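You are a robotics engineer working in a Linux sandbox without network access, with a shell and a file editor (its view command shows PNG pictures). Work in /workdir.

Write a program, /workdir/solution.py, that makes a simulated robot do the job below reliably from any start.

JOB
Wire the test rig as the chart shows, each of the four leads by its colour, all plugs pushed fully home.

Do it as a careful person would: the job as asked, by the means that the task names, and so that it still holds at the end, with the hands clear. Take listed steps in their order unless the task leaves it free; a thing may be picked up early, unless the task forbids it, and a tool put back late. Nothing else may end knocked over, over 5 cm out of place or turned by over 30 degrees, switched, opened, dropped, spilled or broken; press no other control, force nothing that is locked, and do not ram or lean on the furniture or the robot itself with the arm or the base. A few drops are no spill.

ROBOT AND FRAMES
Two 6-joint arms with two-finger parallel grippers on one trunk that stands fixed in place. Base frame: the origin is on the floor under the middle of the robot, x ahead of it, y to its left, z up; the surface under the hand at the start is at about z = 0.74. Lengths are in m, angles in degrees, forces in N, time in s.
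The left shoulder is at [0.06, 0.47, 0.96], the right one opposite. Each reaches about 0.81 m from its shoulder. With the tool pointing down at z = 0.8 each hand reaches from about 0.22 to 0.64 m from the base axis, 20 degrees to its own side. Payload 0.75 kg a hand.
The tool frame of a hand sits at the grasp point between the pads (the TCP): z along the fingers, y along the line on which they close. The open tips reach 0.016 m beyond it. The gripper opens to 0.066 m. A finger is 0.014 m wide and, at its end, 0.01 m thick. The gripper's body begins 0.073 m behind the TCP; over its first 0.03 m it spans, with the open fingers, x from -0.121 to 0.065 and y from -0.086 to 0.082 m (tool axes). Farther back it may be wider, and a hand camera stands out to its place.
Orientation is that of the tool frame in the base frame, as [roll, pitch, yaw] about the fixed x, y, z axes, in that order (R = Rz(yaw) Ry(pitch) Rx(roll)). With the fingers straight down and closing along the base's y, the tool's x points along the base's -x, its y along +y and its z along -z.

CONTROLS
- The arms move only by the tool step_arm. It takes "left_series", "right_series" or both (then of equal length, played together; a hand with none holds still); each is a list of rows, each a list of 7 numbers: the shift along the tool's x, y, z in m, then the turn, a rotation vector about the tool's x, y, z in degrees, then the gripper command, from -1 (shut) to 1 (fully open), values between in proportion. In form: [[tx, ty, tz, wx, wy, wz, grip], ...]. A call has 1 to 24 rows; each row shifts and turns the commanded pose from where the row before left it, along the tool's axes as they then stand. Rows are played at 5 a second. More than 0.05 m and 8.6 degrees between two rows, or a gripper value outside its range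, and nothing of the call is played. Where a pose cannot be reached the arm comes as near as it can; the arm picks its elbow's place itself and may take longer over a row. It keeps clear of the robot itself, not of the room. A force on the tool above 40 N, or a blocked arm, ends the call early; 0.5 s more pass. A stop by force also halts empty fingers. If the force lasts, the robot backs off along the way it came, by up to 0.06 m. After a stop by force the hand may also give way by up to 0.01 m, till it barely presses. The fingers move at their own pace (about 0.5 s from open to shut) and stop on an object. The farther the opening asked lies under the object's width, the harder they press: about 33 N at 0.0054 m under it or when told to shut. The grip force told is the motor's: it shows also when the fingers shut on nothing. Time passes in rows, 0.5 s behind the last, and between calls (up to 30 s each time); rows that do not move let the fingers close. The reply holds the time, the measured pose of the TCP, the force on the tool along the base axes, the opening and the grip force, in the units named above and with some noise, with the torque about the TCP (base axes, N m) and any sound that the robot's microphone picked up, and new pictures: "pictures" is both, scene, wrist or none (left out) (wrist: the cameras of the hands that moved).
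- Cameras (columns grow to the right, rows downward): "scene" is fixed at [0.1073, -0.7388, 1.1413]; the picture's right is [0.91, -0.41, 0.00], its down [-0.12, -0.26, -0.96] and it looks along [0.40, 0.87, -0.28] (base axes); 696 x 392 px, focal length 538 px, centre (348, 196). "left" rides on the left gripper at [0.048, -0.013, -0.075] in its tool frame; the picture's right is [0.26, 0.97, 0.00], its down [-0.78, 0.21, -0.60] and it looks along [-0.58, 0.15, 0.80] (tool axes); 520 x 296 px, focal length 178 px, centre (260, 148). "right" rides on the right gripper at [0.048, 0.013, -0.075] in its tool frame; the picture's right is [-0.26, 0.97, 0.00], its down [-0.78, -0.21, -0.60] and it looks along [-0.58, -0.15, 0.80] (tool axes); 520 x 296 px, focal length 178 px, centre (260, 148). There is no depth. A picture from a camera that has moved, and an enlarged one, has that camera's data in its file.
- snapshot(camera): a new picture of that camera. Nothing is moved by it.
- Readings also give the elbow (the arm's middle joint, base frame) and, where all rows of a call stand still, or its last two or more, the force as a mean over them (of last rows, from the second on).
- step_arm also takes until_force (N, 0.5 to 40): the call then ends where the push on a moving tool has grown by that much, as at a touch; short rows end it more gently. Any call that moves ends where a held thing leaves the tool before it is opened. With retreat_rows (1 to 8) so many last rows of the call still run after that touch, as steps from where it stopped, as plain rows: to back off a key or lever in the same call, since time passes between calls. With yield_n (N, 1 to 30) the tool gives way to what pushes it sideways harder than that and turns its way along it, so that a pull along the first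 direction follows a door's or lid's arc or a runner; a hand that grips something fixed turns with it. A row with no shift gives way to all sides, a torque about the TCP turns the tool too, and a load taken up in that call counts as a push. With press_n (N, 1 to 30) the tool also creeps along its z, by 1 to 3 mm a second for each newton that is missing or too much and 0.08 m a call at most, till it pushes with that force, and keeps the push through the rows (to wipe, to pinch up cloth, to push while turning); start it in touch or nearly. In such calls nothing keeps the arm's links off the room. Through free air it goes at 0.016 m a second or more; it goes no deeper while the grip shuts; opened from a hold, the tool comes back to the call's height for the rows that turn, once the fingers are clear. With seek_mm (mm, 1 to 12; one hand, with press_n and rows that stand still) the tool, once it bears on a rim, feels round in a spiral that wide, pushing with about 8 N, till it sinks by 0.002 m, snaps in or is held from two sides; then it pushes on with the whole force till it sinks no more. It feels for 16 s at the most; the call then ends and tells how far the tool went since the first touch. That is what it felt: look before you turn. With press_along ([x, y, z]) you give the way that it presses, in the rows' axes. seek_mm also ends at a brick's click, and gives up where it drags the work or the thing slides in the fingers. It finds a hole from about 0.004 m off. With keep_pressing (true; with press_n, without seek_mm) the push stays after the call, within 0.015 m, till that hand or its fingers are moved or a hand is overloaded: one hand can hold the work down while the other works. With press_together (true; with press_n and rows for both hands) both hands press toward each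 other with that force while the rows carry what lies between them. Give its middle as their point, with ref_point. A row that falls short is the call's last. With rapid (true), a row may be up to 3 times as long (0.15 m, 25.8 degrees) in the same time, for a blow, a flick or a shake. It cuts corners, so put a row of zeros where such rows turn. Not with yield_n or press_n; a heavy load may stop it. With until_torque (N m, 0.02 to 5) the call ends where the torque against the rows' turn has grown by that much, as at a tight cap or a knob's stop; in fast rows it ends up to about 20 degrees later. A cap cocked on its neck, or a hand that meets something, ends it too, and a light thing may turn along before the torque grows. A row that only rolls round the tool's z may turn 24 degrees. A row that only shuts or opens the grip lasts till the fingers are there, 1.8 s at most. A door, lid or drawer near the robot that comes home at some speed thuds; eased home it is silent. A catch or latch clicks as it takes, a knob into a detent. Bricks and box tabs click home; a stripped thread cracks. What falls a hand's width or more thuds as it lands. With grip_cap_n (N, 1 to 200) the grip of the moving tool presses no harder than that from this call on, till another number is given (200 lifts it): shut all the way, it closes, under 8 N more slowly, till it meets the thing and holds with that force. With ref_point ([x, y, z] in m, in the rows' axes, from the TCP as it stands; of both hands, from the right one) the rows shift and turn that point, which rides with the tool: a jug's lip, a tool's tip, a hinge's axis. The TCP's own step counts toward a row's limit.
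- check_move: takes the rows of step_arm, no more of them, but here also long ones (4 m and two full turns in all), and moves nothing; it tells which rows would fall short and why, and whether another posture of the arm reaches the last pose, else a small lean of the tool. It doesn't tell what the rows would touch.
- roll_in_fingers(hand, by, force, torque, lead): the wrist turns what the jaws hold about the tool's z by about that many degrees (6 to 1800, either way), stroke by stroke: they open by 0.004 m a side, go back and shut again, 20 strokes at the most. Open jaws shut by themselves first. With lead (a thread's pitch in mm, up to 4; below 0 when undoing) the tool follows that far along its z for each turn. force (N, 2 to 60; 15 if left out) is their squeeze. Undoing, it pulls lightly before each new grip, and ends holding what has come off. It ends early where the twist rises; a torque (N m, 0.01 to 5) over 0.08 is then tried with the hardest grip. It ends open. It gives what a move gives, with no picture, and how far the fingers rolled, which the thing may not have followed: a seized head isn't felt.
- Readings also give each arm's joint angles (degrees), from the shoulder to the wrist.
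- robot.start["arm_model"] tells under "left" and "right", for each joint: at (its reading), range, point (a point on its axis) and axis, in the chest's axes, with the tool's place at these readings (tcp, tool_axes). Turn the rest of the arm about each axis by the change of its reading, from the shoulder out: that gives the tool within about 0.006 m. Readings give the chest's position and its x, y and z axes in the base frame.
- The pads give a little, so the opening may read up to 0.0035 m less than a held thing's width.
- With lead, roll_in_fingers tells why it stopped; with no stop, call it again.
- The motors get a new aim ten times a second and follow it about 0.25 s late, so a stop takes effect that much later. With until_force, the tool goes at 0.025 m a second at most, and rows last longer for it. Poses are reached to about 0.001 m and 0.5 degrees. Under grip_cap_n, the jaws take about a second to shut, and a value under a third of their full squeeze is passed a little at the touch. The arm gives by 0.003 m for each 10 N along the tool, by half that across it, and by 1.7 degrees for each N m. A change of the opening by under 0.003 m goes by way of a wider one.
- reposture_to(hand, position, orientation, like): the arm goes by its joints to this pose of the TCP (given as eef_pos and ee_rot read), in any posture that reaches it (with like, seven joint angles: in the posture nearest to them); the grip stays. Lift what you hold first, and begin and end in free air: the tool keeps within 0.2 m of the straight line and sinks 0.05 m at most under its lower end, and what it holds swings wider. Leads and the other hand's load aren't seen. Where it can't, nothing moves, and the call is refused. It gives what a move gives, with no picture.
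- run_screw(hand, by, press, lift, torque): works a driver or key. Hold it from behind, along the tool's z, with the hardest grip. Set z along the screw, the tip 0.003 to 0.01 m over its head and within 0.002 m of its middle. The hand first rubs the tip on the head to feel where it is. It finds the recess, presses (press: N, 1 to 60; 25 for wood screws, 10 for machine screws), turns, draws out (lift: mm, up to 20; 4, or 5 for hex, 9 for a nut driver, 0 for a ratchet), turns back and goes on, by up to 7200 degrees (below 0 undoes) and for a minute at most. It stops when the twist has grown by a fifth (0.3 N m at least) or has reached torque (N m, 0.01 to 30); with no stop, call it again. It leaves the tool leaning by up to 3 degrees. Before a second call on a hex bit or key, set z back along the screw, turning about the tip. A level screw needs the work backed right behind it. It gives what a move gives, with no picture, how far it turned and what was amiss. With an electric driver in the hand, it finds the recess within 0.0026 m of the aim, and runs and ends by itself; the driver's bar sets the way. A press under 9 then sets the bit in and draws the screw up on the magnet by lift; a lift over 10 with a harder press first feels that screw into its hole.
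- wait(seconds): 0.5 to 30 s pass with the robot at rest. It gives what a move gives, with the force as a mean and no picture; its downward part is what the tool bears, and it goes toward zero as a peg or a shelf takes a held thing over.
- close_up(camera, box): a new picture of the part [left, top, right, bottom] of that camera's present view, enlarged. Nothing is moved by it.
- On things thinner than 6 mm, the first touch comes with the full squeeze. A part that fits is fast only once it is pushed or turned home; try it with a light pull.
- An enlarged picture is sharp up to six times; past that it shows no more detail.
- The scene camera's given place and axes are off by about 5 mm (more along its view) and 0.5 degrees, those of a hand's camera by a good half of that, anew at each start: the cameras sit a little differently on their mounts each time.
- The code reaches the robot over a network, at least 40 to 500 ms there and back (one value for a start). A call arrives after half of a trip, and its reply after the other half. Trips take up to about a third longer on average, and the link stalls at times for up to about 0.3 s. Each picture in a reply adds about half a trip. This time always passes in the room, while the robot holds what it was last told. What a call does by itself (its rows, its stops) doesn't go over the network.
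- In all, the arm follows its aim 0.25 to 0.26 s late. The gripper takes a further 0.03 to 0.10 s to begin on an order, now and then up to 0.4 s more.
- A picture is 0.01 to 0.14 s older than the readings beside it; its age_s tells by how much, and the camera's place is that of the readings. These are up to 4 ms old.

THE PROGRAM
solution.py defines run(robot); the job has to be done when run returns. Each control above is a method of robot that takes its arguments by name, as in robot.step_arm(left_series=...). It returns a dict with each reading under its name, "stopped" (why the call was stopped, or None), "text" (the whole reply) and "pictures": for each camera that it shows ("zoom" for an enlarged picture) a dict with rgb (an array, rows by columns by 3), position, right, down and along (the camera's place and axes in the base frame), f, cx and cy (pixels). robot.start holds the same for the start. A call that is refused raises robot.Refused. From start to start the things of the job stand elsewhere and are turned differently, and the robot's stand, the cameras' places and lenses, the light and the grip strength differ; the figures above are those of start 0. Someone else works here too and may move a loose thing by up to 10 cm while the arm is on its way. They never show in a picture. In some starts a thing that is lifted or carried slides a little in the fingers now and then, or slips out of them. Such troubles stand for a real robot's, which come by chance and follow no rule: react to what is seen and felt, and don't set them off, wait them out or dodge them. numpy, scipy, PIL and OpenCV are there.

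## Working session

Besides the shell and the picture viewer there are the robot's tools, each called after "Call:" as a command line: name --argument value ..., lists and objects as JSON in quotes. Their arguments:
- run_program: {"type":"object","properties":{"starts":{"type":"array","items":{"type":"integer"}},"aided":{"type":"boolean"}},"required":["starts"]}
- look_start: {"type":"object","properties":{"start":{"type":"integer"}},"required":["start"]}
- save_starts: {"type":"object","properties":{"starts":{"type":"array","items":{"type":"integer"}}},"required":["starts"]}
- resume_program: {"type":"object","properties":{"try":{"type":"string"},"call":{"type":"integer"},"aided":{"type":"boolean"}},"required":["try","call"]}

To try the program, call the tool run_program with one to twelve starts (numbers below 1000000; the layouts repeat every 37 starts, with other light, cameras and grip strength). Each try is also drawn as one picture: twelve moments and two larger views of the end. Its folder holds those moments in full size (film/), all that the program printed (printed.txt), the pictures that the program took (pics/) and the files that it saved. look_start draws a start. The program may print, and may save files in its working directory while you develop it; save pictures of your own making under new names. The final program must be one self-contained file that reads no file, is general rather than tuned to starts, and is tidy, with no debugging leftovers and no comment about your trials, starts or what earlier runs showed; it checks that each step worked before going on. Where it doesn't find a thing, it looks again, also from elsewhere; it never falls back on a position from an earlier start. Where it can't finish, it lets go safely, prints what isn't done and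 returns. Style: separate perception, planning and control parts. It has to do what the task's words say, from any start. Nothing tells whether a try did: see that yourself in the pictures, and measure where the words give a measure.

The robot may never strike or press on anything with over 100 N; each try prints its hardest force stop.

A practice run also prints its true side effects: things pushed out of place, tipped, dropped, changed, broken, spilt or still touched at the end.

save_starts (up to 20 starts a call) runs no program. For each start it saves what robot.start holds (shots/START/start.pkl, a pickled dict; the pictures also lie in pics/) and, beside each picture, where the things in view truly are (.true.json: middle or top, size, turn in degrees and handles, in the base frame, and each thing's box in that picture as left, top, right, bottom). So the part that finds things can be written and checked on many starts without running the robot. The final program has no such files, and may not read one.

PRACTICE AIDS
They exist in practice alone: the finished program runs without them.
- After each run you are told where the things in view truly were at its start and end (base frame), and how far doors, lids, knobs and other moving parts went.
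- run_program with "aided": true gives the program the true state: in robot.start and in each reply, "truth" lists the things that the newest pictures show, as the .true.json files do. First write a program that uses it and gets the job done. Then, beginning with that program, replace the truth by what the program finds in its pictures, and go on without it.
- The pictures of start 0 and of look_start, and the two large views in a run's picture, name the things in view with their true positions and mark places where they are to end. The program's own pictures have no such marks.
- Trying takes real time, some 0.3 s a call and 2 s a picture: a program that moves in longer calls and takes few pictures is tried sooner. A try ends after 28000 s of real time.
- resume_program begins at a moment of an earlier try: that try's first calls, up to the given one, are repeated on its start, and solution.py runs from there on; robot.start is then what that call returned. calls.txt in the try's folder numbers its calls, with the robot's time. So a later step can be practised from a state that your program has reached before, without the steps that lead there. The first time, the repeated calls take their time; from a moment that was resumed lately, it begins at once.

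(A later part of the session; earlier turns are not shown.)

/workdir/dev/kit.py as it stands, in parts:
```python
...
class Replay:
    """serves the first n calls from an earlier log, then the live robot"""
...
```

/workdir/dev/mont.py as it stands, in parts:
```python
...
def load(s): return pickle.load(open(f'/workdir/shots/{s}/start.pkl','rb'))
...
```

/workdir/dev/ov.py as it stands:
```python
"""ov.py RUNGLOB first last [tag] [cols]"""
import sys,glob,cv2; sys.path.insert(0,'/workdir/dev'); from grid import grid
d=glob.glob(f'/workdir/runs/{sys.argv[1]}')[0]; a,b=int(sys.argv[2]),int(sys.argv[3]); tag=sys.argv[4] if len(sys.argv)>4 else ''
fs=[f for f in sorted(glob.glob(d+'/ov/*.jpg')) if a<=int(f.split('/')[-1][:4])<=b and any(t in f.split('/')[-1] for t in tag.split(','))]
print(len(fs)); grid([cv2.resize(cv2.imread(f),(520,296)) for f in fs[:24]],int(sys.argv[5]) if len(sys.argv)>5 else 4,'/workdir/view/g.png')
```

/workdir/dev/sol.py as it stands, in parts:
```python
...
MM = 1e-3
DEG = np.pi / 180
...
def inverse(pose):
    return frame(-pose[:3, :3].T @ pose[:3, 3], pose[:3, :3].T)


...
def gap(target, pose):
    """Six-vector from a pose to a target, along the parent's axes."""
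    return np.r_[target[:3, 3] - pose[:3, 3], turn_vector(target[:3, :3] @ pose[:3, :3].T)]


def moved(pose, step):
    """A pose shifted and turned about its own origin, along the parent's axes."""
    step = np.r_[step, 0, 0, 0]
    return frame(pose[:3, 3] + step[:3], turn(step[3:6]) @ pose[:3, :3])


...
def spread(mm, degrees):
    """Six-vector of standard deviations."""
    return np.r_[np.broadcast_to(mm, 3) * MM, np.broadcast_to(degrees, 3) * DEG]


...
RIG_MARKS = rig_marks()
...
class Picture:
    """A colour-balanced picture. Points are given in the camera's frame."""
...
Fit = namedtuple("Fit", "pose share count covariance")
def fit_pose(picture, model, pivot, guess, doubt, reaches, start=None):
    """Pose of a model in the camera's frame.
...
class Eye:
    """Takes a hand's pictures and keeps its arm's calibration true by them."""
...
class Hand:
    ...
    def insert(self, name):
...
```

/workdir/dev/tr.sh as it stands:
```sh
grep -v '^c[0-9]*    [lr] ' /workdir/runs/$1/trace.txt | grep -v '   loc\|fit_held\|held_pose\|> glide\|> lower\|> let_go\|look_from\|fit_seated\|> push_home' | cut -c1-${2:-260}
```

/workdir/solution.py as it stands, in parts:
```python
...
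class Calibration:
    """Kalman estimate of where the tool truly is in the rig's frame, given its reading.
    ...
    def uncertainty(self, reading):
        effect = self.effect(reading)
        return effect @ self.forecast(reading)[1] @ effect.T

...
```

```bash
cd /workdir; cat dev/src/o_hand.py; cat dev/src/m_arm.py
```

```text
# ======================================================================================
# Control: what a hand does with a plug
# ======================================================================================

class Hand:
    """`held` is the plug in the fingers, with its pose on the tool, and `grip` the planned grip on it.

    `shortfall` tells how much nearer to its nose than planned the plug was first seen to be held.
    """
    DOWN = np.array([0.0, 0.0, -1.0])
    FINGERTIPS = frame((0, 0, 0.013))
    # Where to aim, beside and above a socket's middle, in one try after another.
    AIMS = np.array([(0, 0), (0, 0), (0, 1), (0, -1), (1, 0), (-1, 0)]) * MM
    PUSHES = (16, 19, 21, 23, 23, 16)

    def __init__(self, robot, side):
        self.side, self.parked = side, False
        self.arm = Arm(robot, side)
        self.eye = Eye(self.arm)
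        self.held, self.grip, self.shortfall = None, None, 0.0

    def go(self, target):
        """Move the empty hand there, over the devices and the leads."""
        self.parked, here = False, self.arm.pose
        ways = [raised(pose, TRAVEL_Z - pose[2, 3]) for pose in (here, target) if pose[2, 3] < TRAVEL_Z]
        self.arm.travel(*ways, target, step=0.035)
        self.arm.settle()

    def park(self):
        if not self.parked:
            place = frame((0.33, 0.42 if self.side == "left" else -0.42, 1.0), tool_axes(0, 0))
            self.go(inverse(self.arm.calibration.rig) @ place)
            self.parked = True

    def look_from(self, pose):
        self.rise()
        self.arm.ask_opening(FULL_OPENING)
        self.go(pose)
        return self.eye.look()

    def rise(self):
        if self.arm.pose[2, 3] < TRAVEL_Z - 0.02:
            self.arm.travel(raised(self.arm.pose, TRAVEL_Z - self.arm.pose[2, 3]), step=0.02)

    def hover(self, plug, grip):
        """Go over a plug and look at the rig from there; again with the fingers wide open if they hide it."""
        arm = self.arm
        arm.ask_opening(SHAPES[plug.kind].width * MM + 0.02)
        self.go(hover_over(plug, grip))
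        if not self.eye.look() and hand_is_clear(arm, arm.pose, FULL_OPENING, DEVICE_SOLIDS, 0.008):
            arm.set_opening(FULL_OPENING)
            self.eye.look()

    def pick(self, plug, grip, solids, on_mat=True):
        """Lower the fingers round a plug and shut them; on the mat, just above where they have felt it.

        If other leads lie close by, the fingers come down farther ahead and slide back along the plug.
        """
        arm, width, self.shortfall = self.arm, SHAPES[plug.kind].width * MM, 0.0
        ahead, room = plan_entry(arm, plug, grip, solids)
        left, right = side_gaps(plug._replace(room=room))
        target = levelled(plug.pose) @ moved(grip, (ahead, (left - right) / 2, 0))
        arm.ask_opening(width + left + right)
        arm.travel(raised(target, 0.02), step=0.012)
        if on_mat:
            self.lower(raised(target, -0.003))
            target = raised(target, arm.pose[2, 3] - target[2, 3] + 0.001)
            if target[2, 3] - (plug.pose @ grip)[2, 3] > 0.008:
                raise Trouble("the fingers came down on something")
            arm.travel(raised(target, 0.006), step=0.006)
        self.lower(target)
        if ahead:
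            self.slide(target, -ahead * levelled(plug.pose)[:3, 0])
        pose = inverse(arm.pose) @ plug.pose
        pose[1, 3] = 0
        arm.set_opening(0)
        self.check_grip(plug.kind)
        self.held, self.grip, arm.sounds = plug._replace(pose=pose), grip, ""

    def unhook(self, solids):
        """Draw the held plug backward over the mat, so that no lead is lifted on its nose."""
        arm = self.arm
        way = -0.03 * (arm.pose @ self.held.pose)[:3, 0]
        target = moved(arm.pose, (*way[:2], 0.005))
        if arm.margin(target) > 0 and hand_is_clear(arm, target, arm.opening, solids, 0.003):
            arm.travel(raised(arm.pose, 0.005), target, step=0.008)

    def lower(self, target):
        """Creep down to a pose or until something bears the hand."""
        arm, tip = self.arm, self.FINGERTIPS
        bearing, before = np.clip(arm.force[2], 2.5, 5) + 3.5, np.inf
        for _ in range(20):
            miss = arm.miss(target, tip)
            height, aside = -miss[2], np.linalg.norm(miss[:2])
            if height < 0.0006 or arm.force[2] > bearing:
                return
            step = 0.8 * miss
            stride = 0.001 if aside > 0.002 and 0.01 < height < 0.017 else 0.004 if height > 0.01 else 0.0025
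            step[2] = -min(stride, height + 0.0001)
            arm.correct(step, line_weights(self.DOWN, 2, 0.6, 1.2), tip, 0.2 if height < before - 0.0002 else 0.05)
            before = height

    def slide(self, start, way):
        """Creep over the mat along `way`, nudging aside the leads that the fingers meet."""
        arm, target, along = self.arm, moved(start, way), unit(way)
        for _ in range(15):
            miss = arm.miss(target, self.FINGERTIPS)
            left = miss[:3] @ along
            if left < 0.0008:
                return
            step = 0.8 * miss
            step[:3] += along * (min(left, 0.004) - 0.8 * left)
            arm.correct(step, line_weights(along, 1.5, 0.6, 1.2), self.FINGERTIPS)

    def check_grip(self, kind):
        if not -0.0036 < self.arm.opening - SHAPES[kind].width * MM < 0.0015:
            raise Trouble("the plug is not in the fingers")

    def look_at_held(self, name):
        """Locate the rig and the plug in the fingers, and make sure that it can still be pushed home."""
        self.check_grip(self.held.kind)
        if not self.eye.look([carry(self.held.pose, np.concatenate(PLUG_SOLIDS[self.held.kind]))]):
            raise Trouble("the rig does not show")
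        pose = self.eye.held_pose(self.held)
        if pose is None:
            raise Trouble("the plug does not show in the fingers")
        self.held = self.held._replace(pose=pose)
        self.shortfall = self.shortfall or inverse(pose)[0, 3] - self.grip[0, 3]
        home = self.holding_at(socket_pose(name))
        if self.arm.margin(home) < -5 * DEG or not hand_is_clear(self.arm, home, self.arm.opening, DEVICE_SOLIDS, 0):
            raise Trouble("the plug has slid too far in the fingers")

    def holding_at(self, pose):
        """The tool pose that puts the held plug at `pose`."""
        return pose @ inverse(self.held.pose)

    def carry_to(self, target):
        ends = (self.arm.pose, target)
        ways = [moved(pose, (min(CARRY_X - pose[0, 3], 0), 0, CARRY_Z - pose[2, 3])) for pose in ends]
        self.arm.travel(*ways, target, step=0.015)

    def approach(self, name, depth):
        """Where the held plug's tip is to be, from a socket's mouth, at each depth.

        The way follows the camera's line of sight, along which the pictures tell least.
        """
        tool = self.holding_at(socket_pose(name))
        sight = tool[:3, :3] @ (self.held.pose @ tip_of(self.held.kind) - self.eye.mount)[:3, 3]
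        slope = np.maximum(sight[1:] / sight[0], -0.85)
        return np.r_[depth, slope * (depth if depth < 0 else depth / 2)]

    def glide(self, name, aim, goal):
        """Steer the held plug's tip toward a socket until it is `goal` deep or meets something.

        Once the tip may touch, the steering to the sides is limited, lest it lever the plug out again.
        """
        arm, tip, drag, steered = self.arm, self.held.pose @ tip_of(self.held.kind), 6.0, np.zeros(3)
        mouth = self.holding_at(moved(before_socket(name, 0), (0, *aim)))
        way = unit(self.approach(name, -1)) * -1
        for _ in range(25):
            miss = arm.miss(mouth, tip)
            depth = -miss[0]
            if depth < -0.003:
                drag = np.clip(-arm.force[0], drag, 11)
            if depth > goal or -arm.force[0] > drag + 7:
                return
            aside = miss[:3] + self.approach(name, depth)
            aside -= way * (aside @ way)
            if depth > -0.001:
                aside *= np.linalg.norm(steered + aside) < 0.005
                steered += aside
            stride = 0.004 if depth < -0.011 else 0.0007 if np.abs(aside).max() > 0.0008 and depth > -0.004 else 0.0016
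            ahead = self.approach(name, depth + stride) - self.approach(name, depth)
            arm.correct(np.r_[0.8 * aside + ahead, 0.8 * miss[3:]], line_weights(way, 1.5, 0.3, 0.7), tip)

    def in_line(self, name):
        miss = self.arm.miss(self.holding_at(socket_pose(name)), self.held.pose @ tip_of(self.held.kind))
        return np.abs(miss[1:3]).max() < 0.003

    def push_home(self, name, snapped=False):
        """Push the plug into a socket. True if it has snapped in and goes no deeper."""
        arm, home, done = self.arm, self.holding_at(socket_pose(name)), False
        miss = arm.miss(home, self.held.pose)
        for newtons in self.PUSHES:
            arm.press(self.PUSHES[0] if snapped else newtons)
            before, miss = miss, arm.miss(home, self.held.pose)
            snapped, at_rest = snapped or "snap" in arm.sounds, before[0] - miss[0] < 0.001
            done = snapped and (at_rest or miss[0] < -0.002) and miss[0] < 0.005
            entered = snapped or miss[0] < 0.6 * SHAPES[self.held.kind].nose * MM
            astray = np.abs(miss[1:3]).max() > (0.006 if entered else 0.004) or arm.reply["stopped"]
            if done or at_rest and not entered or astray and not snapped:
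                break
        arm.ease_off()
        return done

    def insert(self, name):
        for count, aim in enumerate(self.AIMS):
            start = self.holding_at(moved(before_socket(name, 0), self.approach(name, -STANDOFF)))
            if count:
                self.arm.travel(start, step=0.008)
            else:
                self.carry_to(start)
            self.arm.sounds = ""
            for goal in (-0.006, 0.0025):
                self.look_at_held(name)
                self.glide(name, aim, goal)
            if self.in_line(name) and self.push_home(name):
                return
            self.draw_back(name)
        raise Trouble("the plug does not go in")

    def draw_back(self, name):
        depth = -self.arm.miss(self.holding_at(before_socket(name, 0)), self.held.pose)[0]
        self.arm.travel(moved(self.arm.pose, (-max(depth, 0) - 0.012, 0, 0)), step=0.006)

    def lay_down(self, pose):
        self.carry_to(raised(pose @ self.grip, 0.02))
        self.lower(raised(pose @ self.grip, 0.003))
        self.held = None

    def drag(self, pose):
        """Pull the held piece of cable to a place, low over the mat, unless it holds fast."""
        self.held = None
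        self.arm.travel(raised(self.arm.pose, 0.012), raised(pose @ self.grip, 0.012), step=0.008, until_force=22)
        self.lower(raised(pose @ self.grip, 0.003))

    def let_go(self):
        """Open the fingers a little and lift them clear."""
        arm = self.arm
        if arm.force[2] > 6:
            arm.travel(raised(arm.pose, 0.003))
        arm.set_opening(max(arm.opening, 0.009) + 0.01)
        self.held, here = None, arm.pose
        arm.travel(moved(here, (-0.005, 0, 0.03)), moved(here, (-0.01, 0, TRAVEL_Z - here[2, 3])), step=0.012)
# ======================================================================================
# Control: one arm
# ======================================================================================

FULL_OPENING = 0.066


class Trouble(Exception):
    """A step did not work."""


def between(start, end, step, angle):
    """Poses on the straight way from one pose to another, without the first."""
    way = gap(end, start)
    count = int(max(np.linalg.norm(way[:3]) / step, np.linalg.norm(way[3:]) / angle)) + 1
    return [moved(start, way * (k + 1) / count) for k in range(count)]


def line_weights(way, along, aside, angle):
    """Weights of a six-vector, from tolerances along a line and across it (mm) and for turns (degrees)."""
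    weights = np.diag(1 / spread(aside, angle))
    weights[:3, :3] += (1 / along - 1 / aside) / MM * np.outer(unit(way), unit(way))
    return weights


class Arm:
    """Moves one hand. Targets are true poses in the rig's frame.

    Friction holds a joint until its command runs ahead by the joint's slack; `lead` is how
    much of that slack is taken up, and to which side.
    """
    SAG = np.array([0, -0.35, 0.05, 0, 0, 0]) * DEG

    def __init__(self, robot, side):
        self.robot, self.side = robot, side
        self.kinematics = Kinematics(robot.start, side)
        self.calibration = Calibration(self.kinematics, frame((0, 0, BENCH_Z)))
        self.take(robot.start)
        self.aim, self.grip, self.lead, self.sounds = self.reading, 1.0, np.zeros(6), ""

    def take(self, reply):
        self.reply = reply
        self.joints = np.array(reply[self.side + "_joint angles"])[MOVING_JOINTS] * DEG
        self.reading, self.jacobian = self.kinematics.chain(self.joints)
        self.opening = reply[self.side + "_gripper_width"]

    @property
    def pose(self):
        return self.calibration.true_pose(self.reading)

    @property
    def slack(self):
        reach = np.linalg.norm((self.reading[:3, 3] - self.kinematics.points[1])[:2])
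        return np.array([0.15, 0.35 + 1.4 * reach, 0.4, 0.2, 0.22, 0.25]) * DEG

    @property
    def force(self):
        return self.reply[self.side + "_contact_force"] @ self.calibration.rig[:3, :3]

    def margin(self, pose):
        return self.kinematics.margin(self.calibration.reading_for(pose, 1))

    def call(self, control, **arguments):
        try:
            return getattr(self.robot, control)(**arguments)
        except self.robot.Refused as refusal:
            raise Trouble(f"the robot refused: {refusal}") from refusal

    def play(self, aims, may_stop=False, **options):
        """Send the commanded pose through `aims`."""
        for first in range(0, len(aims), 24):
            rows, path, before = [], [self.aim] + aims[first:first + 24], self.joints
            for start, end in zip(path, path[1:]):
                step = gap(inverse(start) @ end, np.eye(4))
                rows.append([*step[:3].tolist(), *(step[3:] / DEG).tolist(), self.grip])
            self.take(self.call("step_arm", **{self.side + "_series": rows, "pictures": "none", **options}))
            self.aim, self.sounds = path[-1], self.sounds + str(self.reply.get("heard", ""))
            if self.reply["stopped"]:
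                self.aim, self.lead = self.reading, np.zeros(6)
                if may_stop:
                    return
                raise Trouble(f"the {self.side} arm was stopped: {self.reply['stopped']}")
            self.track_slack(path, self.joints - before)

    def track_slack(self, path, went):
        commands = [joints for joints in map(self.kinematics.joints, path) if joints is not None]
        steps = wrap(np.diff(commands, axis=0)) if len(commands) > 1 else np.zeros((1, 6))
        for step in steps:
            self.lead = np.clip(self.lead + step, -self.slack, self.slack)
        if len(steps) == 1:
            sliding = (went * steps[0] > 0) & (np.abs(went) > 0.15 * DEG) & (np.abs(went) > 0.5 * np.abs(steps[0]))
            self.lead = np.where(sliding, np.sign(went) * self.slack, self.lead)

    def travel(self, *targets, step=0.03, **options):
        """Go in straight lines through these poses, with each joint's slack taken up ahead of it."""
        poses, aims, before, lead = [self.reading], [self.aim], self.joints, self.lead
        for target in targets:
            poses += between(poses[-1], self.calibration.reading_for(target), step, 6 * DEG)
        for pose in poses[1:]:
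            joints = self.kinematics.joints(pose)
            if joints is not None:
                lead, before = np.clip(lead + 6 * wrap(joints - before), -self.slack, self.slack), joints
                pose = moved(pose, self.kinematics.chain(joints)[1] @ (lead + self.SAG))
            aims += between(aims[-1], pose, 0.048, 8.4 * DEG)
        self.play(aims[1:], **options)

    def miss(self, target, tip):
        """From the frame `tip` on the tool to where it is with the tool at `target`."""
        return gap(target @ tip, self.pose @ tip)

    def correct(self, miss, weights, tip, least=0.2):
        """One small move of the frame `tip` on the tool. No joint reverses for under `least` times its slack."""
        jacobian = self.jacobian.copy()
        jacobian[:3] += np.cross(jacobian[3:].T, self.reading[:3, :3] @ tip[:3, 3]).T
        rows = weights @ np.kron(np.eye(2), self.calibration.rig[:3, :3].T) @ jacobian
        freedom = np.full(6, 4 * DEG)
        for _ in range(3):
            step = np.linalg.solve(rows.T @ rows + np.diag(freedom ** -2), rows.T @ weights @ miss)
            take_up = np.sign(step) * self.slack - self.lead
            freedom = np.where(np.abs(step) < least * np.abs(take_up), 1e-5, freedom)
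        step = step + np.where(freedom > 1e-5, take_up, 0)
        commanded = self.kinematics.joints(self.aim)
        if commanded is None:
            raise Trouble(f"the {self.side} arm does not reach")
        aim = moved(self.aim, gap(self.kinematics.chain(commanded + step)[0], self.kinematics.chain(commanded)[0]))
        self.play(between(self.aim, aim, 0.04, 8 * DEG))

    def press(self, newtons):
        """Push toward the devices with a set force, giving way to the sides; a little upward, as the wrist dips."""
        along = self.aim[:3, :3].T @ self.calibration.rig[:3, :3] @ unit(np.array([1, 0, 0.1]))
        self.play([self.aim] * 9, True, press_n=newtons, press_along=along.tolist(), yield_n=3)

    def ease_off(self):
        """End a push: at a stop by touch the robot takes its command back to where the tool is."""
        self.play([moved(self.aim, k * MM * self.calibration.rig[:3, 0]) for k in (1, 2, 3)], True, until_force=0.5)

    def settle(self):
        """After a long free move, bring the reckoned command in line with the readings."""
        self.aim = moved(self.aim, 0.6 * gap(moved(self.reading, self.jacobian @ (self.lead + self.SAG)), self.aim))

    def ask_opening(self, opening):
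        self.grip = float(np.clip(2 * opening / FULL_OPENING - 1, -1, 1))

    def set_opening(self, opening):
        self.ask_opening(opening)
        self.play([self.aim])
```

```bash
cd /workdir; head -4 runs/043_start1086/trace.txt | cut -c1-200; python dev/ov.py 043_start1086 223 283 fit_rig 3; python - <<'E'
import cv2
im=cv2.imread('/workdir/view/g.png'); cv2.imwrite('/workdir/view/g.png',im[:296*4])
E
```

```text
c0 mount left True [ 44.6 -11.8 -73.5]
c0 mount right True [ 49.6  10.6 -71.5]
c1    r 9 tcp(-132.7,-497.7,260.5 y-0 p-0.3 r1) lead [ 0.2 -3.2  3.4] F [4.4 0.7 1. ] o65.9 q1/77  
c1 > look_from left (-210.0,160.0,200.0 y165 p19.4 r175)
18
```

View /workdir/view/g.png

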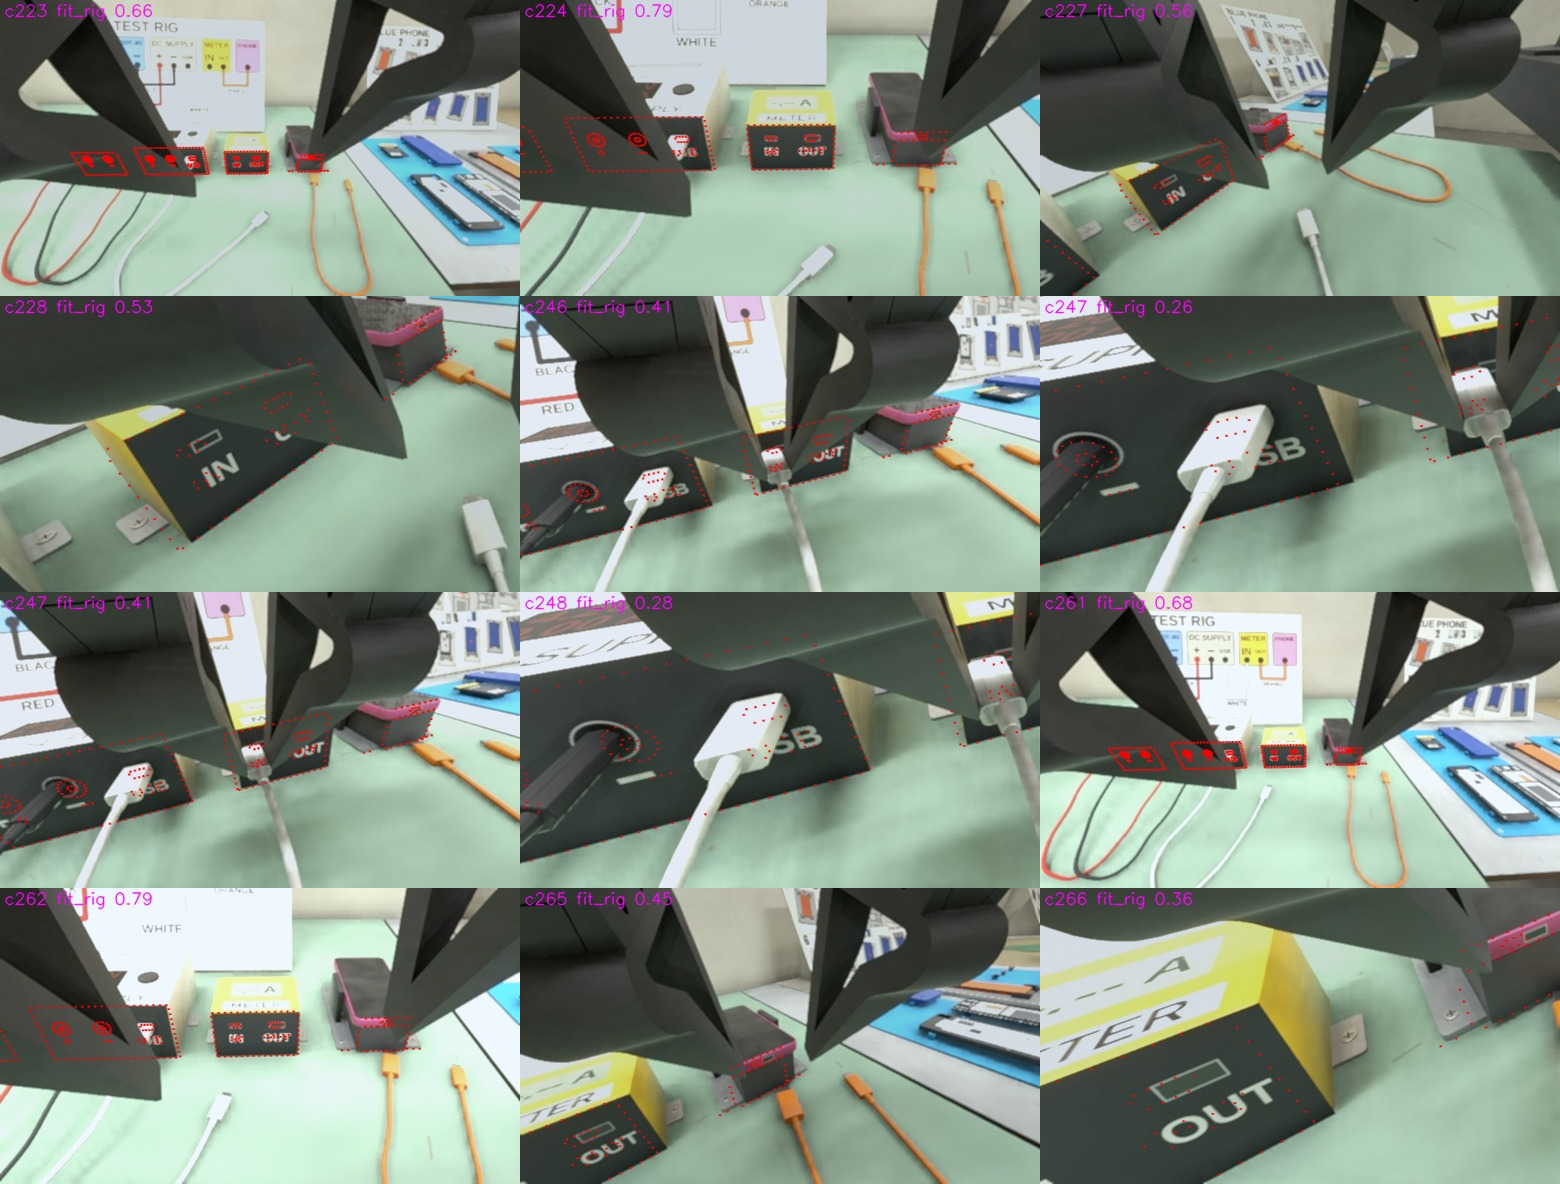

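```bash
cd /workdir; grep "loc" runs/043_start1086/trace.txt | sed -n '25,50p' | cut -c1-100; cat dev/mk.py; cat dev/dump.py; cat dev/trace_tail.py 2>/dev/null | head -5; ls dev
```

```text
c176    loc 0.75 376 f178 [ 0.7  0.5  1.2 -0.4 -0.2  0.2]
c177    loc 0.87 464 f357 [ 1.2  0.8  1.7 -0.4 -0.1  0.2]
c180    loc 0.90 164 f178 [-0.2 -0.5  1.1  0.   0.   0.1]
c197    loc 0.85 253 f178 [ 0.   0.8 -0.6 -0.1  0.4 -0.2]
c204    loc 0.82 295 f178 [ 0.3 -0.2  0.3 -0.1  0.1  0. ]
c223    loc 0.66 187 f178 [ 1.7  0.4  3.8 -0.1  0.5  0.1]
c224    loc 0.79 227 f357 [ 3.5 -1.   0.4  0.2  0.3  0.3]
c227    loc 0.56 107 f178 [ 0.4  0.6 -0.7  0.1  0.1  0.4]
c228    loc 0.53 92 f357 [ 0.3  0.6 -1.9 -0.1 -0.1  0.5]
c246    loc 0.41 135 f178 [ 0.8  3.6 -1.5  0.3  0.5 -0.4]
c247    loc 0.26 50 f357 [-1.2  0.2 -1.5  0.4  0.  -0.6]
c247    loc 0.41 145 f178 [-1.3  3.8  1.   0.8  0.7 -0. ]
c248    loc 0.28 56 f357 [-2.1  3.7 -0.4  1.1  0.   0. ]
c261    loc 0.68 185 f178 [ 0.6  0.4  1.5  0.   0.3 -0.4]
c262    loc 0.79 224 f357 [ 1.3  0.6  1.1  0.   0.4 -0.4]
c265    loc 0.45 73 f178 [-1.8  1.1 -3.3 -0.1 -0.3 -0.4]
c266    loc 0.36 52 f357 [-1.5  1.2 -4.2  0.  -0.5 -0.5]
c266    loc 0.69 119 f178 [-1.4  5.2 -4.1  0.6 -0.4  0.2]
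c267    loc 0.48 72 f357 [-2.4  3.  -2.4  0.6 -0.1  0.6]
c281    loc 0.54 148 f178 [-0.3  1.9  0.1 -0.5 -0.3 -0.9]
c282    loc 0.50 78 f357 [ 0.   0.7 -0.7  0.  -0.5 -0.5]
c282    loc 0.54 149 f178 [-0.3  1.9  0.  -0.5 -0.3 -0.8]
c283    loc 0.49 77 f357 [ 0.1  1.1 -0.5  0.  -0.6 -0.5]
c297    loc 0.65 133 f178 [ 0.8  0.4 -0.2 -0.1  0.6 -0.5]
c298    loc 0.80 131 f357 [ 0.5  0.5  0.  -0.2  0.6 -0.5]
c301    loc 0.76 186 f178 [ 1.7  1.2 -0.5  0.2  0.2  0.4]
"""build solution.py: the program itself, plus (unless 'final') a tracing wrapper"""
import sys; sys.path.insert(0,'/workdir/dev'); import build; build.build()
s=open('/workdir/dev/sol.py').read()
if 'final' not in sys.argv:
    s+='''

import sys as _sys; _sys.path.insert(0,'/workdir/dev')
import tracer as _t
class _S:
    def __getattr__(s,n): return _G[n] if n in _G else object.__getattribute__(s,n)
    def __setattr__(s,n,v): _G[n]=v
_G=run.__globals__; _run=run
def run(robot):
    robot=_t.kit.Log(robot); _t.install(_S(),robot); _run(robot)
'''
open('/workdir/solution.py','w').write(s)
"""dump.py RUN : replay a run with its own solution and keep what the detectors were given"""
import sys,pickle,types,glob; sys.path.insert(0,'/workdir/dev')
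import kit, numpy as np, cv2
run=sys.argv[1]; src=open(glob.glob(f'/workdir/runs/{run}')[0]+'/solution.py').read().split('import sys as _sys')[0]
S=types.ModuleType('S'); exec(src,S.__dict__)
R=kit.Replay(None,run,10**6); R.N=min(len(R.log)-1,int(sys.argv[2]) if len(sys.argv)>2 else 10**6); out=[]
def pack(p): return dict(rgb=p.rgb.astype(np.float16),hidden=p.hidden.astype(np.uint8),focal=p.focal,centre=p.centre,size=p.size)
def hook(n):
    f=getattr(S,n)
    def g(p,*a):
        r=f(p,*a); args=[tuple(x)[:5] if isinstance(x,tuple) else x for x in a if not isinstance(x,dict)]
        out.append((n,R.i,pack(p),args,[tuple(q)[:5] for q in r] if n=='find_plugs' else tuple(r) if n=='fit_held' else r)); return r
    setattr(S,n,g)
hook("find_plugs")
try: S.run(R)
except SystemExit: pass
pickle.dump(out,open(f'/workdir/dev/sets/{run}.pkl','wb')); print(len(out))
__pycache__
ba0.pkl
ba0.py
ba1.pkl
ba1.py
ba2.pkl
ba2.py
ba3.pkl
ba3.py
build.py
dump.py
dump2.py
ed.py
exp.py
expo.py
fing.py
fing2.py
fing3.py
grid.py
ins.py
kit.py
lay.py
mk.py
mkres.py
mont.py
ov.py
pk.py
plot.py
replay.py
rigs.pkl
sets
sets.py
show.py
slack.py
sol.py
sol_022.py
src
src_014
src_018
src_022
src_024
src_025
src_029
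src_030
src_031
src_036
src_037
stats.py
stiff.py
t1.py
t10.py
t11.py
t12.py
t13.py
t14.py
t15.py
t16.py
t17.py
t18.py
t19.py
t2.py
t20.py
t21.py
t22.py
t23.py
t3.py
t4.py
t5.py
t6.py
t7.py
t8.py
t9.py
tr.sh
tracer.py
verify.py
viz.py
xp.py
```

```bash
cd /workdir; cat > dev/dump3.py <<'E'
"""dump3.py RUN : replay a run with its own solution and keep what the rig fits were given"""
import sys,pickle,types,glob; sys.path.insert(0,'/workdir/dev')
import kit, numpy as np, cv2
run=sys.argv[1]; src=open(glob.glob(f'/workdir/runs/{run}')[0]+'/solution.py').read().split('import sys as _sys')[0]
S=types.ModuleType('S'); exec(src,S.__dict__)
R=kit.Replay(None,run,10**6); R.N=min(len(R.log)-1,int(sys.argv[2]) if len(sys.argv)>2 else 10**6); out=[]
def pack(p): return dict(rgb=p.rgb.astype(np.float16),hidden=p.hidden.astype(np.uint8),focal=p.focal,centre=p.centre,size=p.size)
f=S.fit_pose; side=[None]
L=S.Eye.locate
def loc(self,*a): side[0]=self.arm.side; r=L(self,*a); side[0]=None; return r
S.Eye.locate=loc
def g(p,model,pivot,guess,doubt,reaches,start=None):
    r=f(p,model,pivot,guess,doubt,reaches,start)
    if side[0]: out.append(dict(c=R.i,side=side[0],pic=pack(p),pivot=pivot,guess=guess,doubt=doubt,reaches=reaches,start=start,fit=tuple(r)))
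    return r
S.fit_pose=g
try: S.run(R)
except SystemExit: pass
pickle.dump(out,open(f'/workdir/dev/sets/loc_{run}.pkl','wb')); print(len(out))
E
python dev/dump3.py 043_start1086 420 | tail -1
cat > dev/t24.py <<'E'
import sys,pickle; sys.path.insert(0,'/workdir/dev')
from sol import *
np.set_printoptions(precision=1,suppress=True,linewidth=200)
def unpack(d):
    p=Picture.__new__(Picture); p.rgb=d['rgb'].astype(np.float32); p.hidden=d['hidden'].astype(np.float32); p.focal=d['focal']; p.centre=d['centre']; p.size=d['size']; return p
def show(e,pose): 
    g=gap(inverse(pose)@e['pivot'], inverse(e['guess'])@e['pivot']) if 0 else gap(inverse(pose)@inverse(e['pivot'].copy() @ np.eye(4)) if 0 else inverse(pose), inverse(e['guess']))
    return np.r_[g[:3]/MM,g[3:]/DEG]
if __name__=='__main__':
  rng=np.random.default_rng(0)
  for e in pickle.load(open(f'/workdir/dev/sets/loc_{sys.argv[1]}.pkl','rb')):
    if e['side']!=sys.argv[2] or e['pic']['focal']>200 or e['start'] is not None: continue
    p=unpack(e['pic']); f0=Fit(*e['fit']); sd=np.sqrt(np.diag(e['doubt']))/np.r_[[MM]*3,[DEG]*3]
    D=e['doubt']+np.diag(spread(8,2.5)**2)
    f1=fit_pose(p,lambda *_:RIG_MARKS,e['pivot'],e['guess'],D,Eye.REACHES)
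    best=f1
    for k in range(12):
        st=e['pivot']@moved(np.eye(4),rng.normal(size=6)*spread(5,1.5))@inverse(e['pivot'])@e['guess']
        f=fit_pose(p,lambda *_:RIG_MARKS,e['pivot'],e['guess'],D,Eye.REACHES,st)
        if f.count>best.count: best=f
    print(e['c'],sd,'|',round(f0.share,2),f0.count,show(e,f0.pose),'|',round(f1.share,2),f1.count,'|',round(best.share,2),best.count,show(e,best.pose))
E
python dev/t24.py 043_start1086 right
```

```text
73
223 [4.2 2.3 3.4 0.6 0.9 0.7] | 0.66 187 [ 1.7  0.4  3.8 -0.1  0.5  0.1] | 0.67 190 | 0.68 191 [ 6.6  3.9  9.4 -0.4  1.7 -0.2]
227 [3.  2.8 3.1 0.9 1.  0.9] | 0.56 107 [ 0.4  0.6 -0.7  0.1  0.1  0.4] | 0.56 107 | 0.84 158 [10.2 15.8  0.5 -1.5  2.  -2.2]
246 [2.9 2.3 2.3 0.8 0.8 0.8] | 0.41 135 [ 0.8  3.6 -1.5  0.3  0.5 -0.4] | 0.73 229 | 0.73 229 [ 4.9 13.9 -2.6 -1.   1.4 -2.1]
261 [2.4 2.2 2.1 0.8 0.9 0.8] | 0.68 185 [ 0.6  0.4  1.5  0.   0.3 -0.4] | 0.67 186 | 0.68 187 [ 4.9  3.7  8.9 -0.5  1.6 -0.6]
265 [3.4 2.4 2.  0.8 0.8 0.8] | 0.45 73 [-1.8  1.1 -3.3 -0.1 -0.3 -0.4] | 0.82 141 | 0.83 143 [ 4.  13.1 -2.9 -1.   1.2 -1.4]
281 [1.9 1.7 1.7 0.7 0.7 0.7] | 0.54 148 [-0.3  1.9  0.1 -0.5 -0.3 -0.9] | 0.82 211 | 0.82 211 [ 7.3  9.9  0.8 -1.5  1.8 -1.9]
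297 [2.  2.  1.9 0.8 0.8 0.8] | 0.65 133 [ 0.8  0.4 -0.2 -0.1  0.6 -0.5] | 0.7 142 | 0.76 147 [ 1.9 10.4 -8.9 -1.1 -0.2 -1.6]
301 [2.2 1.8 1.9 0.7 0.7 0.7] | 0.76 186 [ 1.7  1.2 -0.5  0.2  0.2  0.4] | 0.79 188 | 0.79 188 [ 4.1  5.2  1.  -0.4  0.9 -0.4]
318 [1.6 1.6 1.5 0.7 0.7 0.7] | 0.54 136 [ 1.6  0.7 -0.4 -0.   0.4 -0.4] | 0.83 196 | 0.83 196 [ 5.3  9.  -0.5 -1.4  1.3 -1.9]
332 [1.8 1.9 1.5 0.7 0.7 0.7] | 0.64 178 [-0.2  0.6  1.1 -0.2 -0.1 -0.6] | 0.7 192 | 0.7 193 [ 6.5  1.2  9.8 -0.3  1.7 -0.6]
336 [2.3 1.8 1.7 0.7 0.7 0.8] | 0.58 51 [-2.   1.3 -0.4  0.5  0.5  0.3] | 0.84 74 | 0.84 74 [ 1.4  8.1 -3.5 -0.8  0.6 -1.3]
353 [1.9 1.6 1.5 0.7 0.7 0.7] | 0.76 133 [-0.   2.5 -3.6 -0.5 -0.5 -0.5] | 0.87 149 | 0.93 158 [ 4.1  8.9 -0.3 -1.7  1.4 -1.9]
360 [1.4 1.  1.  0.4 0.5 0.5] | 0.74 116 [-0.   1.  -0.7  0.  -0.4 -0.3] | 0.96 143 | 0.97 144 [ 4.4  6.5  2.4 -1.   1.6 -1.3]
376 [1.2 0.9 1.  0.4 0.5 0.4] | 0.75 134 [-0.2 -0.1 -0.4 -0.1 -0.2 -0.2] | 0.98 171 | 0.98 171 [ 4.7  6.5  4.  -1.4  2.2 -1.5]
385 [1.2 1.  1.  0.4 0.5 0.5] | 0.77 115 [-0.5  0.9 -0.8  0.  -0.2 -0. ] | 0.98 140 | 0.98 140 [ 4.1  6.3  2.4 -0.9  2.  -1.1]
398 [1.1 0.9 0.9 0.4 0.5 0.4] | 0.77 136 [-0.   0.1 -0.5 -0.1 -0.2 -0.1] | 0.96 166 | 0.96 166 [ 5.4  6.7  3.8 -1.2  2.3 -1.4]
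406 [1.2 0.9 0.9 0.4 0.5 0.4] | 0.76 116 [-0.1  0.2 -1.  -0.1 -0.1 -0.3] | 0.97 143 | 0.97 143 [ 4.8  5.6  2.3 -1.   2.2 -1.2]
419 [1.1 0.9 0.9 0.4 0.5 0.4] | 0.76 136 [-0.4  0.2 -0.   0.1 -0.1  0.1] | 0.98 172 | 0.98 172 [ 4.9  7.   4.5 -1.1  2.4 -1.3]
```

```bash
cd /workdir; cat > dev/t25.py <<'E'
"""replay a run; for each rig fit also fit with the covariance reset"""
import sys,pickle,types,glob; sys.path.insert(0,'/workdir/dev')
import kit, numpy as np, cv2
cv2.setNumThreads(1)
run=sys.argv[1]; src=open(glob.glob(f'/workdir/runs/{run}')[0]+'/solution.py').read().split('import sys as _sys')[0]
S=types.ModuleType('S'); exec(src,S.__dict__)
R=kit.Replay(None,run,10**6); R.N=min(len(R.log)-1,520); out=[]
f=S.fit_pose; eye=[None]
L=S.Eye.locate
def loc(self,*a): eye[0]=self; r=L(self,*a); eye[0]=None; return r
S.Eye.locate=loc
def g(p,model,pivot,guess,doubt,reaches,start=None):
    r=f(p,model,pivot,guess,doubt,reaches,start)
    if eye[0] and p.focal<250:
        arm=eye[0].arm; c=S.Calibration(arm.kinematics,arm.calibration.rig); c.last=None
        o=f(p,model,pivot,guess,c.uncertainty(arm.reading),reaches,start)
        d=S.gap(S.inverse(o.pose),S.inverse(r.pose)); t=S.gap(S.inverse(eye[0].mount@o.pose),S.inverse(eye[0].mount@r.pose))
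        out.append((run,R.i,arm.side,start is not None,r.share,r.count,o.share,o.count,np.linalg.norm(t[:3])*1000,np.linalg.norm(d[3:])/S.DEG))
    return r
S.fit_pose=g
try: S.run(R)
except SystemExit: pass
pickle.dump(out,open(f'/workdir/dev/sets/lo_{run}.pkl','wb')); print(run,len(out))
E
time (ls -d runs/043_start* runs/037_start* | xargs -n1 basename | OMP_NUM_THREADS=1 timeout 570 xargs -P2 -n1 python dev/t25.py 2>&1 | grep "^0[34]" | tr '\n' ' ')
```

```text
037_start238 38 037_start239 40 037_start240 38 037_start241 42 037_start242 40 037_start243 43 037_start244 42 037_start245 101 037_start246 43 037_start247 40 037_start248 38 037_start250 43 043_start1016 40 043_start1037 46 043_start1061 61 043_start1069 42 043_start1073 40 043_start1076 46 043_start1085 40 043_start1086 53 043_start251 38 043_start252 38 043_start253 44 043_start254 40 
real	8m58.369s
user	17m0.306s
sys	0m21.822s
```

```bash
cd /workdir; python - <<'E'
import pickle,glob,numpy as np
A=[e for f in sorted(glob.glob('dev/sets/lo_*.pkl')) for e in pickle.load(open(f,'rb'))]
print(len(A))
sh=np.array([e[4] for e in A]); print(np.percentile(sh,[1,5,25,50,75]))
for e in A:
    if e[7]>1.08*e[5]+3 : print(e[0],e[1],e[2],e[3],'%.2f %d -> %.2f %d  %.1fmm %.1fdeg'%e[4:])
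print('low')
for e in A:
    if e[4]<0.66 and not e[7]>1.08*e[5]+3 and '245' not in e[0]: print(e[0],e[1],e[2],e[3],'%.2f %d -> %.2f %d  %.1fmm %.1fdeg'%e[4:])
E
```

```text
1076
[0.26125409 0.63826756 0.74214062 0.80934206 0.89516588]
037_start245 402 left False 0.75 244 -> 0.87 282  8.6mm 1.2deg
043_start1061 347 left False 0.27 129 -> 0.30 143  1.6mm 2.4deg
043_start1061 349 left False 0.25 116 -> 0.28 131  0.9mm 2.7deg
043_start1061 361 left False 0.26 124 -> 0.29 138  0.7mm 1.5deg
043_start1061 370 left True 0.72 23 -> 0.25 31  22.3mm 5.8deg
043_start1073 101 right False 0.60 189 -> 0.70 225  9.2mm 1.8deg
043_start1073 166 right False 0.58 267 -> 0.68 310  12.2mm 2.2deg
043_start1073 215 right False 0.60 322 -> 0.66 358  6.9mm 1.3deg
043_start1076 184 left False 0.67 116 -> 0.69 129  3.9mm 1.5deg
043_start1086 246 right False 0.41 135 -> 0.73 228  8.0mm 2.3deg
043_start1086 247 right True 0.41 145 -> 0.73 228  9.0mm 2.8deg
043_start1086 265 right False 0.45 73 -> 0.88 151  10.7mm 1.8deg
043_start1086 266 right True 0.69 119 -> 0.88 151  5.5mm 2.5deg
043_start1086 281 right False 0.54 148 -> 0.82 210  8.0mm 2.2deg
043_start1086 282 right True 0.54 149 -> 0.81 209  8.0mm 2.3deg
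043_start1086 318 right False 0.54 136 -> 0.81 193  5.6mm 2.1deg
043_start1086 319 right True 0.54 136 -> 0.81 193  5.6mm 2.1deg
043_start1086 336 right False 0.58 51 -> 0.83 73  4.7mm 1.5deg
043_start1086 360 right False 0.74 116 -> 0.95 143  4.1mm 2.2deg
043_start1086 376 right False 0.75 134 -> 0.85 148  3.9mm 1.7deg
043_start1086 385 right False 0.77 115 -> 0.95 138  3.7mm 1.7deg
043_start1086 406 right False 0.76 116 -> 0.91 138  4.1mm 1.9deg
043_start1086 419 right False 0.76 136 -> 0.98 172  4.9mm 2.7deg
043_start1086 443 right False 0.75 134 -> 0.98 169  4.8mm 2.5deg
low
037_start238 375 right False 0.63 350 -> 0.63 352  0.2mm 0.0deg
037_start241 179 left False 0.63 113 -> 0.64 115  2.5mm 0.3deg
037_start241 220 left False 0.65 124 -> 0.65 124  0.9mm 0.2deg
037_start241 289 left False 0.65 361 -> 0.64 360  0.1mm 0.1deg
037_start241 385 left False 0.63 245 -> 0.62 239  0.2mm 0.1deg
037_start241 421 left False 0.60 336 -> 0.60 339  0.1mm 0.0deg
037_start242 193 left False 0.65 250 -> 0.67 256  2.1mm 0.4deg
037_start242 322 left False 0.65 260 -> 0.68 271  6.6mm 1.4deg
037_start242 368 left False 0.65 244 -> 0.65 245  2.2mm 0.4deg
037_start243 321 left False 0.65 121 -> 0.66 131  3.0mm 1.0deg
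037_start243 373 left False 0.64 360 -> 0.64 361  0.3mm 0.1deg
037_start243 407 left False 0.65 364 -> 0.64 360  0.3mm 0.1deg
037_start244 11 left False 0.66 380 -> 0.65 377  2.2mm 0.4deg
037_start244 103 left False 0.65 256 -> 0.66 257  4.0mm 0.6deg
037_start244 167 left False 0.65 224 -> 0.66 226  2.2mm 0.5deg
037_start244 346 left False 0.62 255 -> 0.62 259  3.6mm 0.5deg
037_start244 390 left False 0.61 216 -> 0.62 218  2.1mm 0.4deg
037_start244 394 left False 0.65 129 -> 0.66 131  0.1mm 0.0deg
037_start244 439 left False 0.64 432 -> 0.65 436  0.1mm 0.0deg
037_start244 443 left False 0.58 326 -> 0.58 324  0.3mm 0.1deg
037_start246 448 right False 0.63 348 -> 0.64 352  0.3mm 0.1deg
037_start247 140 right False 0.66 295 -> 0.64 292  6.8mm 1.4deg
037_start247 398 right False 0.57 319 -> 0.57 317  0.2mm 0.1deg
037_start247 402 right False 0.64 225 -> 0.65 229  0.9mm 0.2deg
037_start250 372 right False 0.62 346 -> 0.61 336  0.7mm 0.2deg
037_start250 376 right False 0.64 224 -> 0.68 237  1.9mm 0.5deg
037_start250 408 right False 0.60 331 -> 0.59 328  0.2mm 0.1deg
043_start1016 419 right False 0.62 343 -> 0.62 342  0.3mm 0.1deg
043_start1037 478 right False 0.64 355 -> 0.64 354  0.2mm 0.0deg
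043_start1061 347 left True 0.28 132 -> 0.19 88  14.6mm 5.3deg
043_start1061 349 left True 0.26 121 -> 0.13 59  12.7mm 5.6deg
043_start1061 359 left False 0.29 140 -> 0.31 147  0.8mm 1.3deg
043_start1061 359 left True 0.29 139 -> 0.18 85  12.7mm 5.5deg
043_start1061 361 left True 0.26 124 -> 0.14 63  11.5mm 6.6deg
043_start1061 501 right False 0.63 337 -> 0.63 342  0.1mm 0.0deg
043_start1069 412 right False 0.65 358 -> 0.65 358  0.2mm 0.0deg
043_start1073 403 right False 0.61 341 -> 0.62 345  0.5mm 0.1deg
043_start1076 230 left False 0.64 30 -> 0.64 30  0.9mm 0.2deg
043_start1076 230 left True 0.64 30 -> 0.23 26  21.4mm 2.2deg
043_start1086 227 right False 0.56 107 -> 0.56 107  1.1mm 0.4deg
043_start1086 297 right False 0.65 133 -> 0.71 143  5.6mm 0.2deg
043_start1086 332 right False 0.64 178 -> 0.68 191  5.5mm 1.1deg
043_start1086 501 right False 0.49 150 -> 0.52 152  3.8mm 1.8deg
043_start1086 502 right True 0.49 150 -> 0.52 152  3.8mm 1.8deg
043_start1086 505 right False 0.62 205 -> 0.69 217  3.7mm 1.8deg
043_start252 380 left False 0.64 358 -> 0.64 361  0.1mm 0.0deg
043_start253 3 left True 0.65 206 -> 0.65 206  0.0mm 0.0deg
043_start253 7 left False 0.60 304 -> 0.59 302  4.0mm 0.7deg
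043_start253 169 left False 0.64 238 -> 0.62 231  6.8mm 1.3deg
043_start253 237 left False 0.63 284 -> 0.63 282  4.0mm 0.9deg
043_start253 317 left False 0.62 225 -> 0.62 224  3.4mm 0.7deg
043_start253 360 left False 0.63 270 -> 0.63 267  4.9mm 1.0deg
043_start253 407 left False 0.64 277 -> 0.64 278  4.5mm 0.9deg
043_start253 456 left False 0.64 428 -> 0.63 427  0.2mm 0.1deg
043_start253 461 right False 0.64 353 -> 0.64 352  0.5mm 0.1deg
```

```bash
cd /workdir; sh dev/tr.sh 043_start1061 150 | awk -F'[c ]' '$2>=300 && $2<=420' | cut -c1-170; python dev/ov.py 043_start1061 340 375 fit_rig,find 3
```

```text
c302 = loose_plugs -> [rb(-106.5,138.4,4.8 y51 p0.2 r-2) s1.00 room20/20]
c302 = look_closer -> rb(-106.5,138.4,4.8 y51 p0.2 r-2) s1.00 room20/20
c302 = plan -> grasp left lean25 back19 ease12
c302 > pick left rb(-106.5,138.4,4.8 y51 p0.2 r-2) s1.00 room20/20 (-19.0,0.0,12.8 y180 p25.0 r180) [., ., ., ., ., ., ., ., ., .]
c302 = plan_entry -> [0.0000, [0.0200, 0.0200]]
c316 > insert left BOOT JIG +
c333 = in_line -> True
c337 = push_home -> True
c344 = loose_plugs -> [bb(-42.8,121.7,4.7 y175 p-0.1 r-0) s0.77 room20/20]
c344 = choose_move -> [bb(-42.8,121.7,4.7 y175 p-0.1 r-0) s0.77 room20/20, BOOT JIG -, False]
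c344 = plan -> grasp left lean5 back19 ease9
c350 = loose_plugs -> []
c350 !! look_closer the plug is not where it was seen
c356 = loose_plugs -> [bb(-42.9,121.9,4.7 y175 p-0.1 r-0) s0.77 room20/20]
c356 = choose_move -> [bb(-42.9,121.9,4.7 y175 p-0.1 r-0) s0.77 room20/20, BOOT JIG -, False]
c356 = plan -> grasp left lean5 back19 ease9
c362 = loose_plugs -> []
c362 !! look_closer the plug is not where it was seen
c368 = loose_plugs -> [bb(-43.3,122.1,4.7 y175 p-0.1 r-0) s0.77 room20/20]
c368 = choose_move -> None
c371 = loose_plugs -> []
c371 = choose_move -> None
c375 = loose_plugs -> [bb(-43.0,121.8,4.7 y175 p-0.1 r-0) s0.77 room20/20]
c375 = choose_move -> None
c379 = loose_plugs -> [bb(-42.7,122.1,4.7 y175 p-0.3 r-0) s0.77 room20/20]
c379 = choose_move -> None
c383 = loose_plugs -> [bb(-15.1,119.7,4.6 y-5 p0.3 r0) s0.73 room20/20]
c383 = choose_move -> [bb(-15.1,119.7,4.6 y-5 p0.3 r0) s0.73 room20/20, BOOT JIG -, False]
c383 = plan_drag -> None
c383 = plan -> grasp left lean20 back19 ease11
c386 = loose_plugs -> [bb(-14.8,119.2,4.5 y-5 p0.2 r-0) s0.91 room20/20]
c386 = look_closer -> bb(-14.8,119.2,4.5 y-5 p0.2 r-0) s0.91 room20/20
c386 = plan_drag -> grasp left lean15 back19 ease11 bc(-50.6,122.4,2.2 y-7 p-0.0 r0) s1.00 room20/20 to (-106.0,119.2,2.3 y-2 p-0.0 r0)
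c386 = plan -> grasp left lean15 back19 ease11 bc(-50.6,122.4,2.2 y-7 p-0.0 r0) s1.00 room20/20 to (-106.0,119.2,2.3 y-2 p-0.0 r0)
c386 = plan_drag -> grasp left lean15 back19 ease11 bc(-50.6,122.4,2.2 y-7 p-0.0 r0) s1.00 room20/20 to (-106.0,119.2,2.3 y-2 p-0.0 r0)
c386 = plan -> grasp left lean15 back19 ease11 bc(-50.6,122.4,2.2 y-7 p-0.0 r0) s1.00 room20/20 to (-106.0,119.2,2.3 y-2 p-0.0 r0)
c388 > pick left bc(-50.6,122.4,2.2 y-7 p-0.0 r0) s1.00 room20/20 (-19.0,0.0,15.1 y180 p15.0 r180) [., ., ., ., ., ., ., ., ., ., .]
c388 = plan_entry -> [0.0000, [0.0200, 0.0200]]
c401 > drag left (-106.0,119.2,2.3 y-2 p-0.0 r0)
c412 = loose_plugs -> [bb(-15.2,140.8,4.6 y8 p0.1 r-0) s0.89 room20/20]
c412 = choose_move -> [bb(-15.2,140.8,4.6 y8 p0.1 r-0) s0.89 room20/20, BOOT JIG -, False]
c412 = plan_relay -> grasp left lean25 back28 ease-6 bb(-15.2,140.8,4.6 y8 p0.1 r-0) s0.89 room20/20 to (-70.0,125.0,4.7 y0 p-0.0 r0)
c412 = plan -> grasp left lean25 back28 ease-6 bb(-15.2,140.8,4.6 y8 p0.1 r-0) s0.89 room20/20 to (-70.0,125.0,4.7 y0 p-0.0 r0)
c416 = loose_plugs -> [bb(-15.3,141.0,4.6 y8 p0.4 r-2) s0.94 room20/20]
c416 = look_closer -> bb(-15.3,141.0,4.6 y8 p0.4 r-2) s0.94 room20/20
c416 = plan_relay -> None
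c416 = plan_drag -> grasp left lean35 back19 ease11 bc(-41.0,137.3,2.2 y8 p-0.0 r0) s1.00 room18/20 to (-96.0,120.8,2.3 y0 p-0.0 r0)
c416 = plan -> grasp left lean35 back19 ease11 bc(-41.0,137.3,2.2 y8 p-0.0 r0) s1.00 room18/20 to (-96.0,120.8,2.3 y0 p-0.0 r0)
c416 = plan_relay -> None
c416 = plan_drag -> grasp left lean35 back19 ease11 bc(-41.0,137.3,2.2 y8 p-0.0 r0) s1.00 room18/20 to (-96.0,120.8,2.3 y0 p-0.0 r0)
c416 = plan -> grasp left lean35 back19 ease11 bc(-41.0,137.3,2.2 y8 p-0.0 r0) s1.00 room18/20 to (-96.0,120.8,2.3 y0 p-0.0 r0)
c418 > pick left bc(-41.0,137.3,2.2 y8 p-0.0 r0) s1.00 room18/20 (-19.0,0.0,14.9 y180 p35.0 r180) [., ., ., ., ., ., ., ., ., ., .]
c418 = plan_entry -> [0.0000, [0.0180, 0.0200]]
25
```

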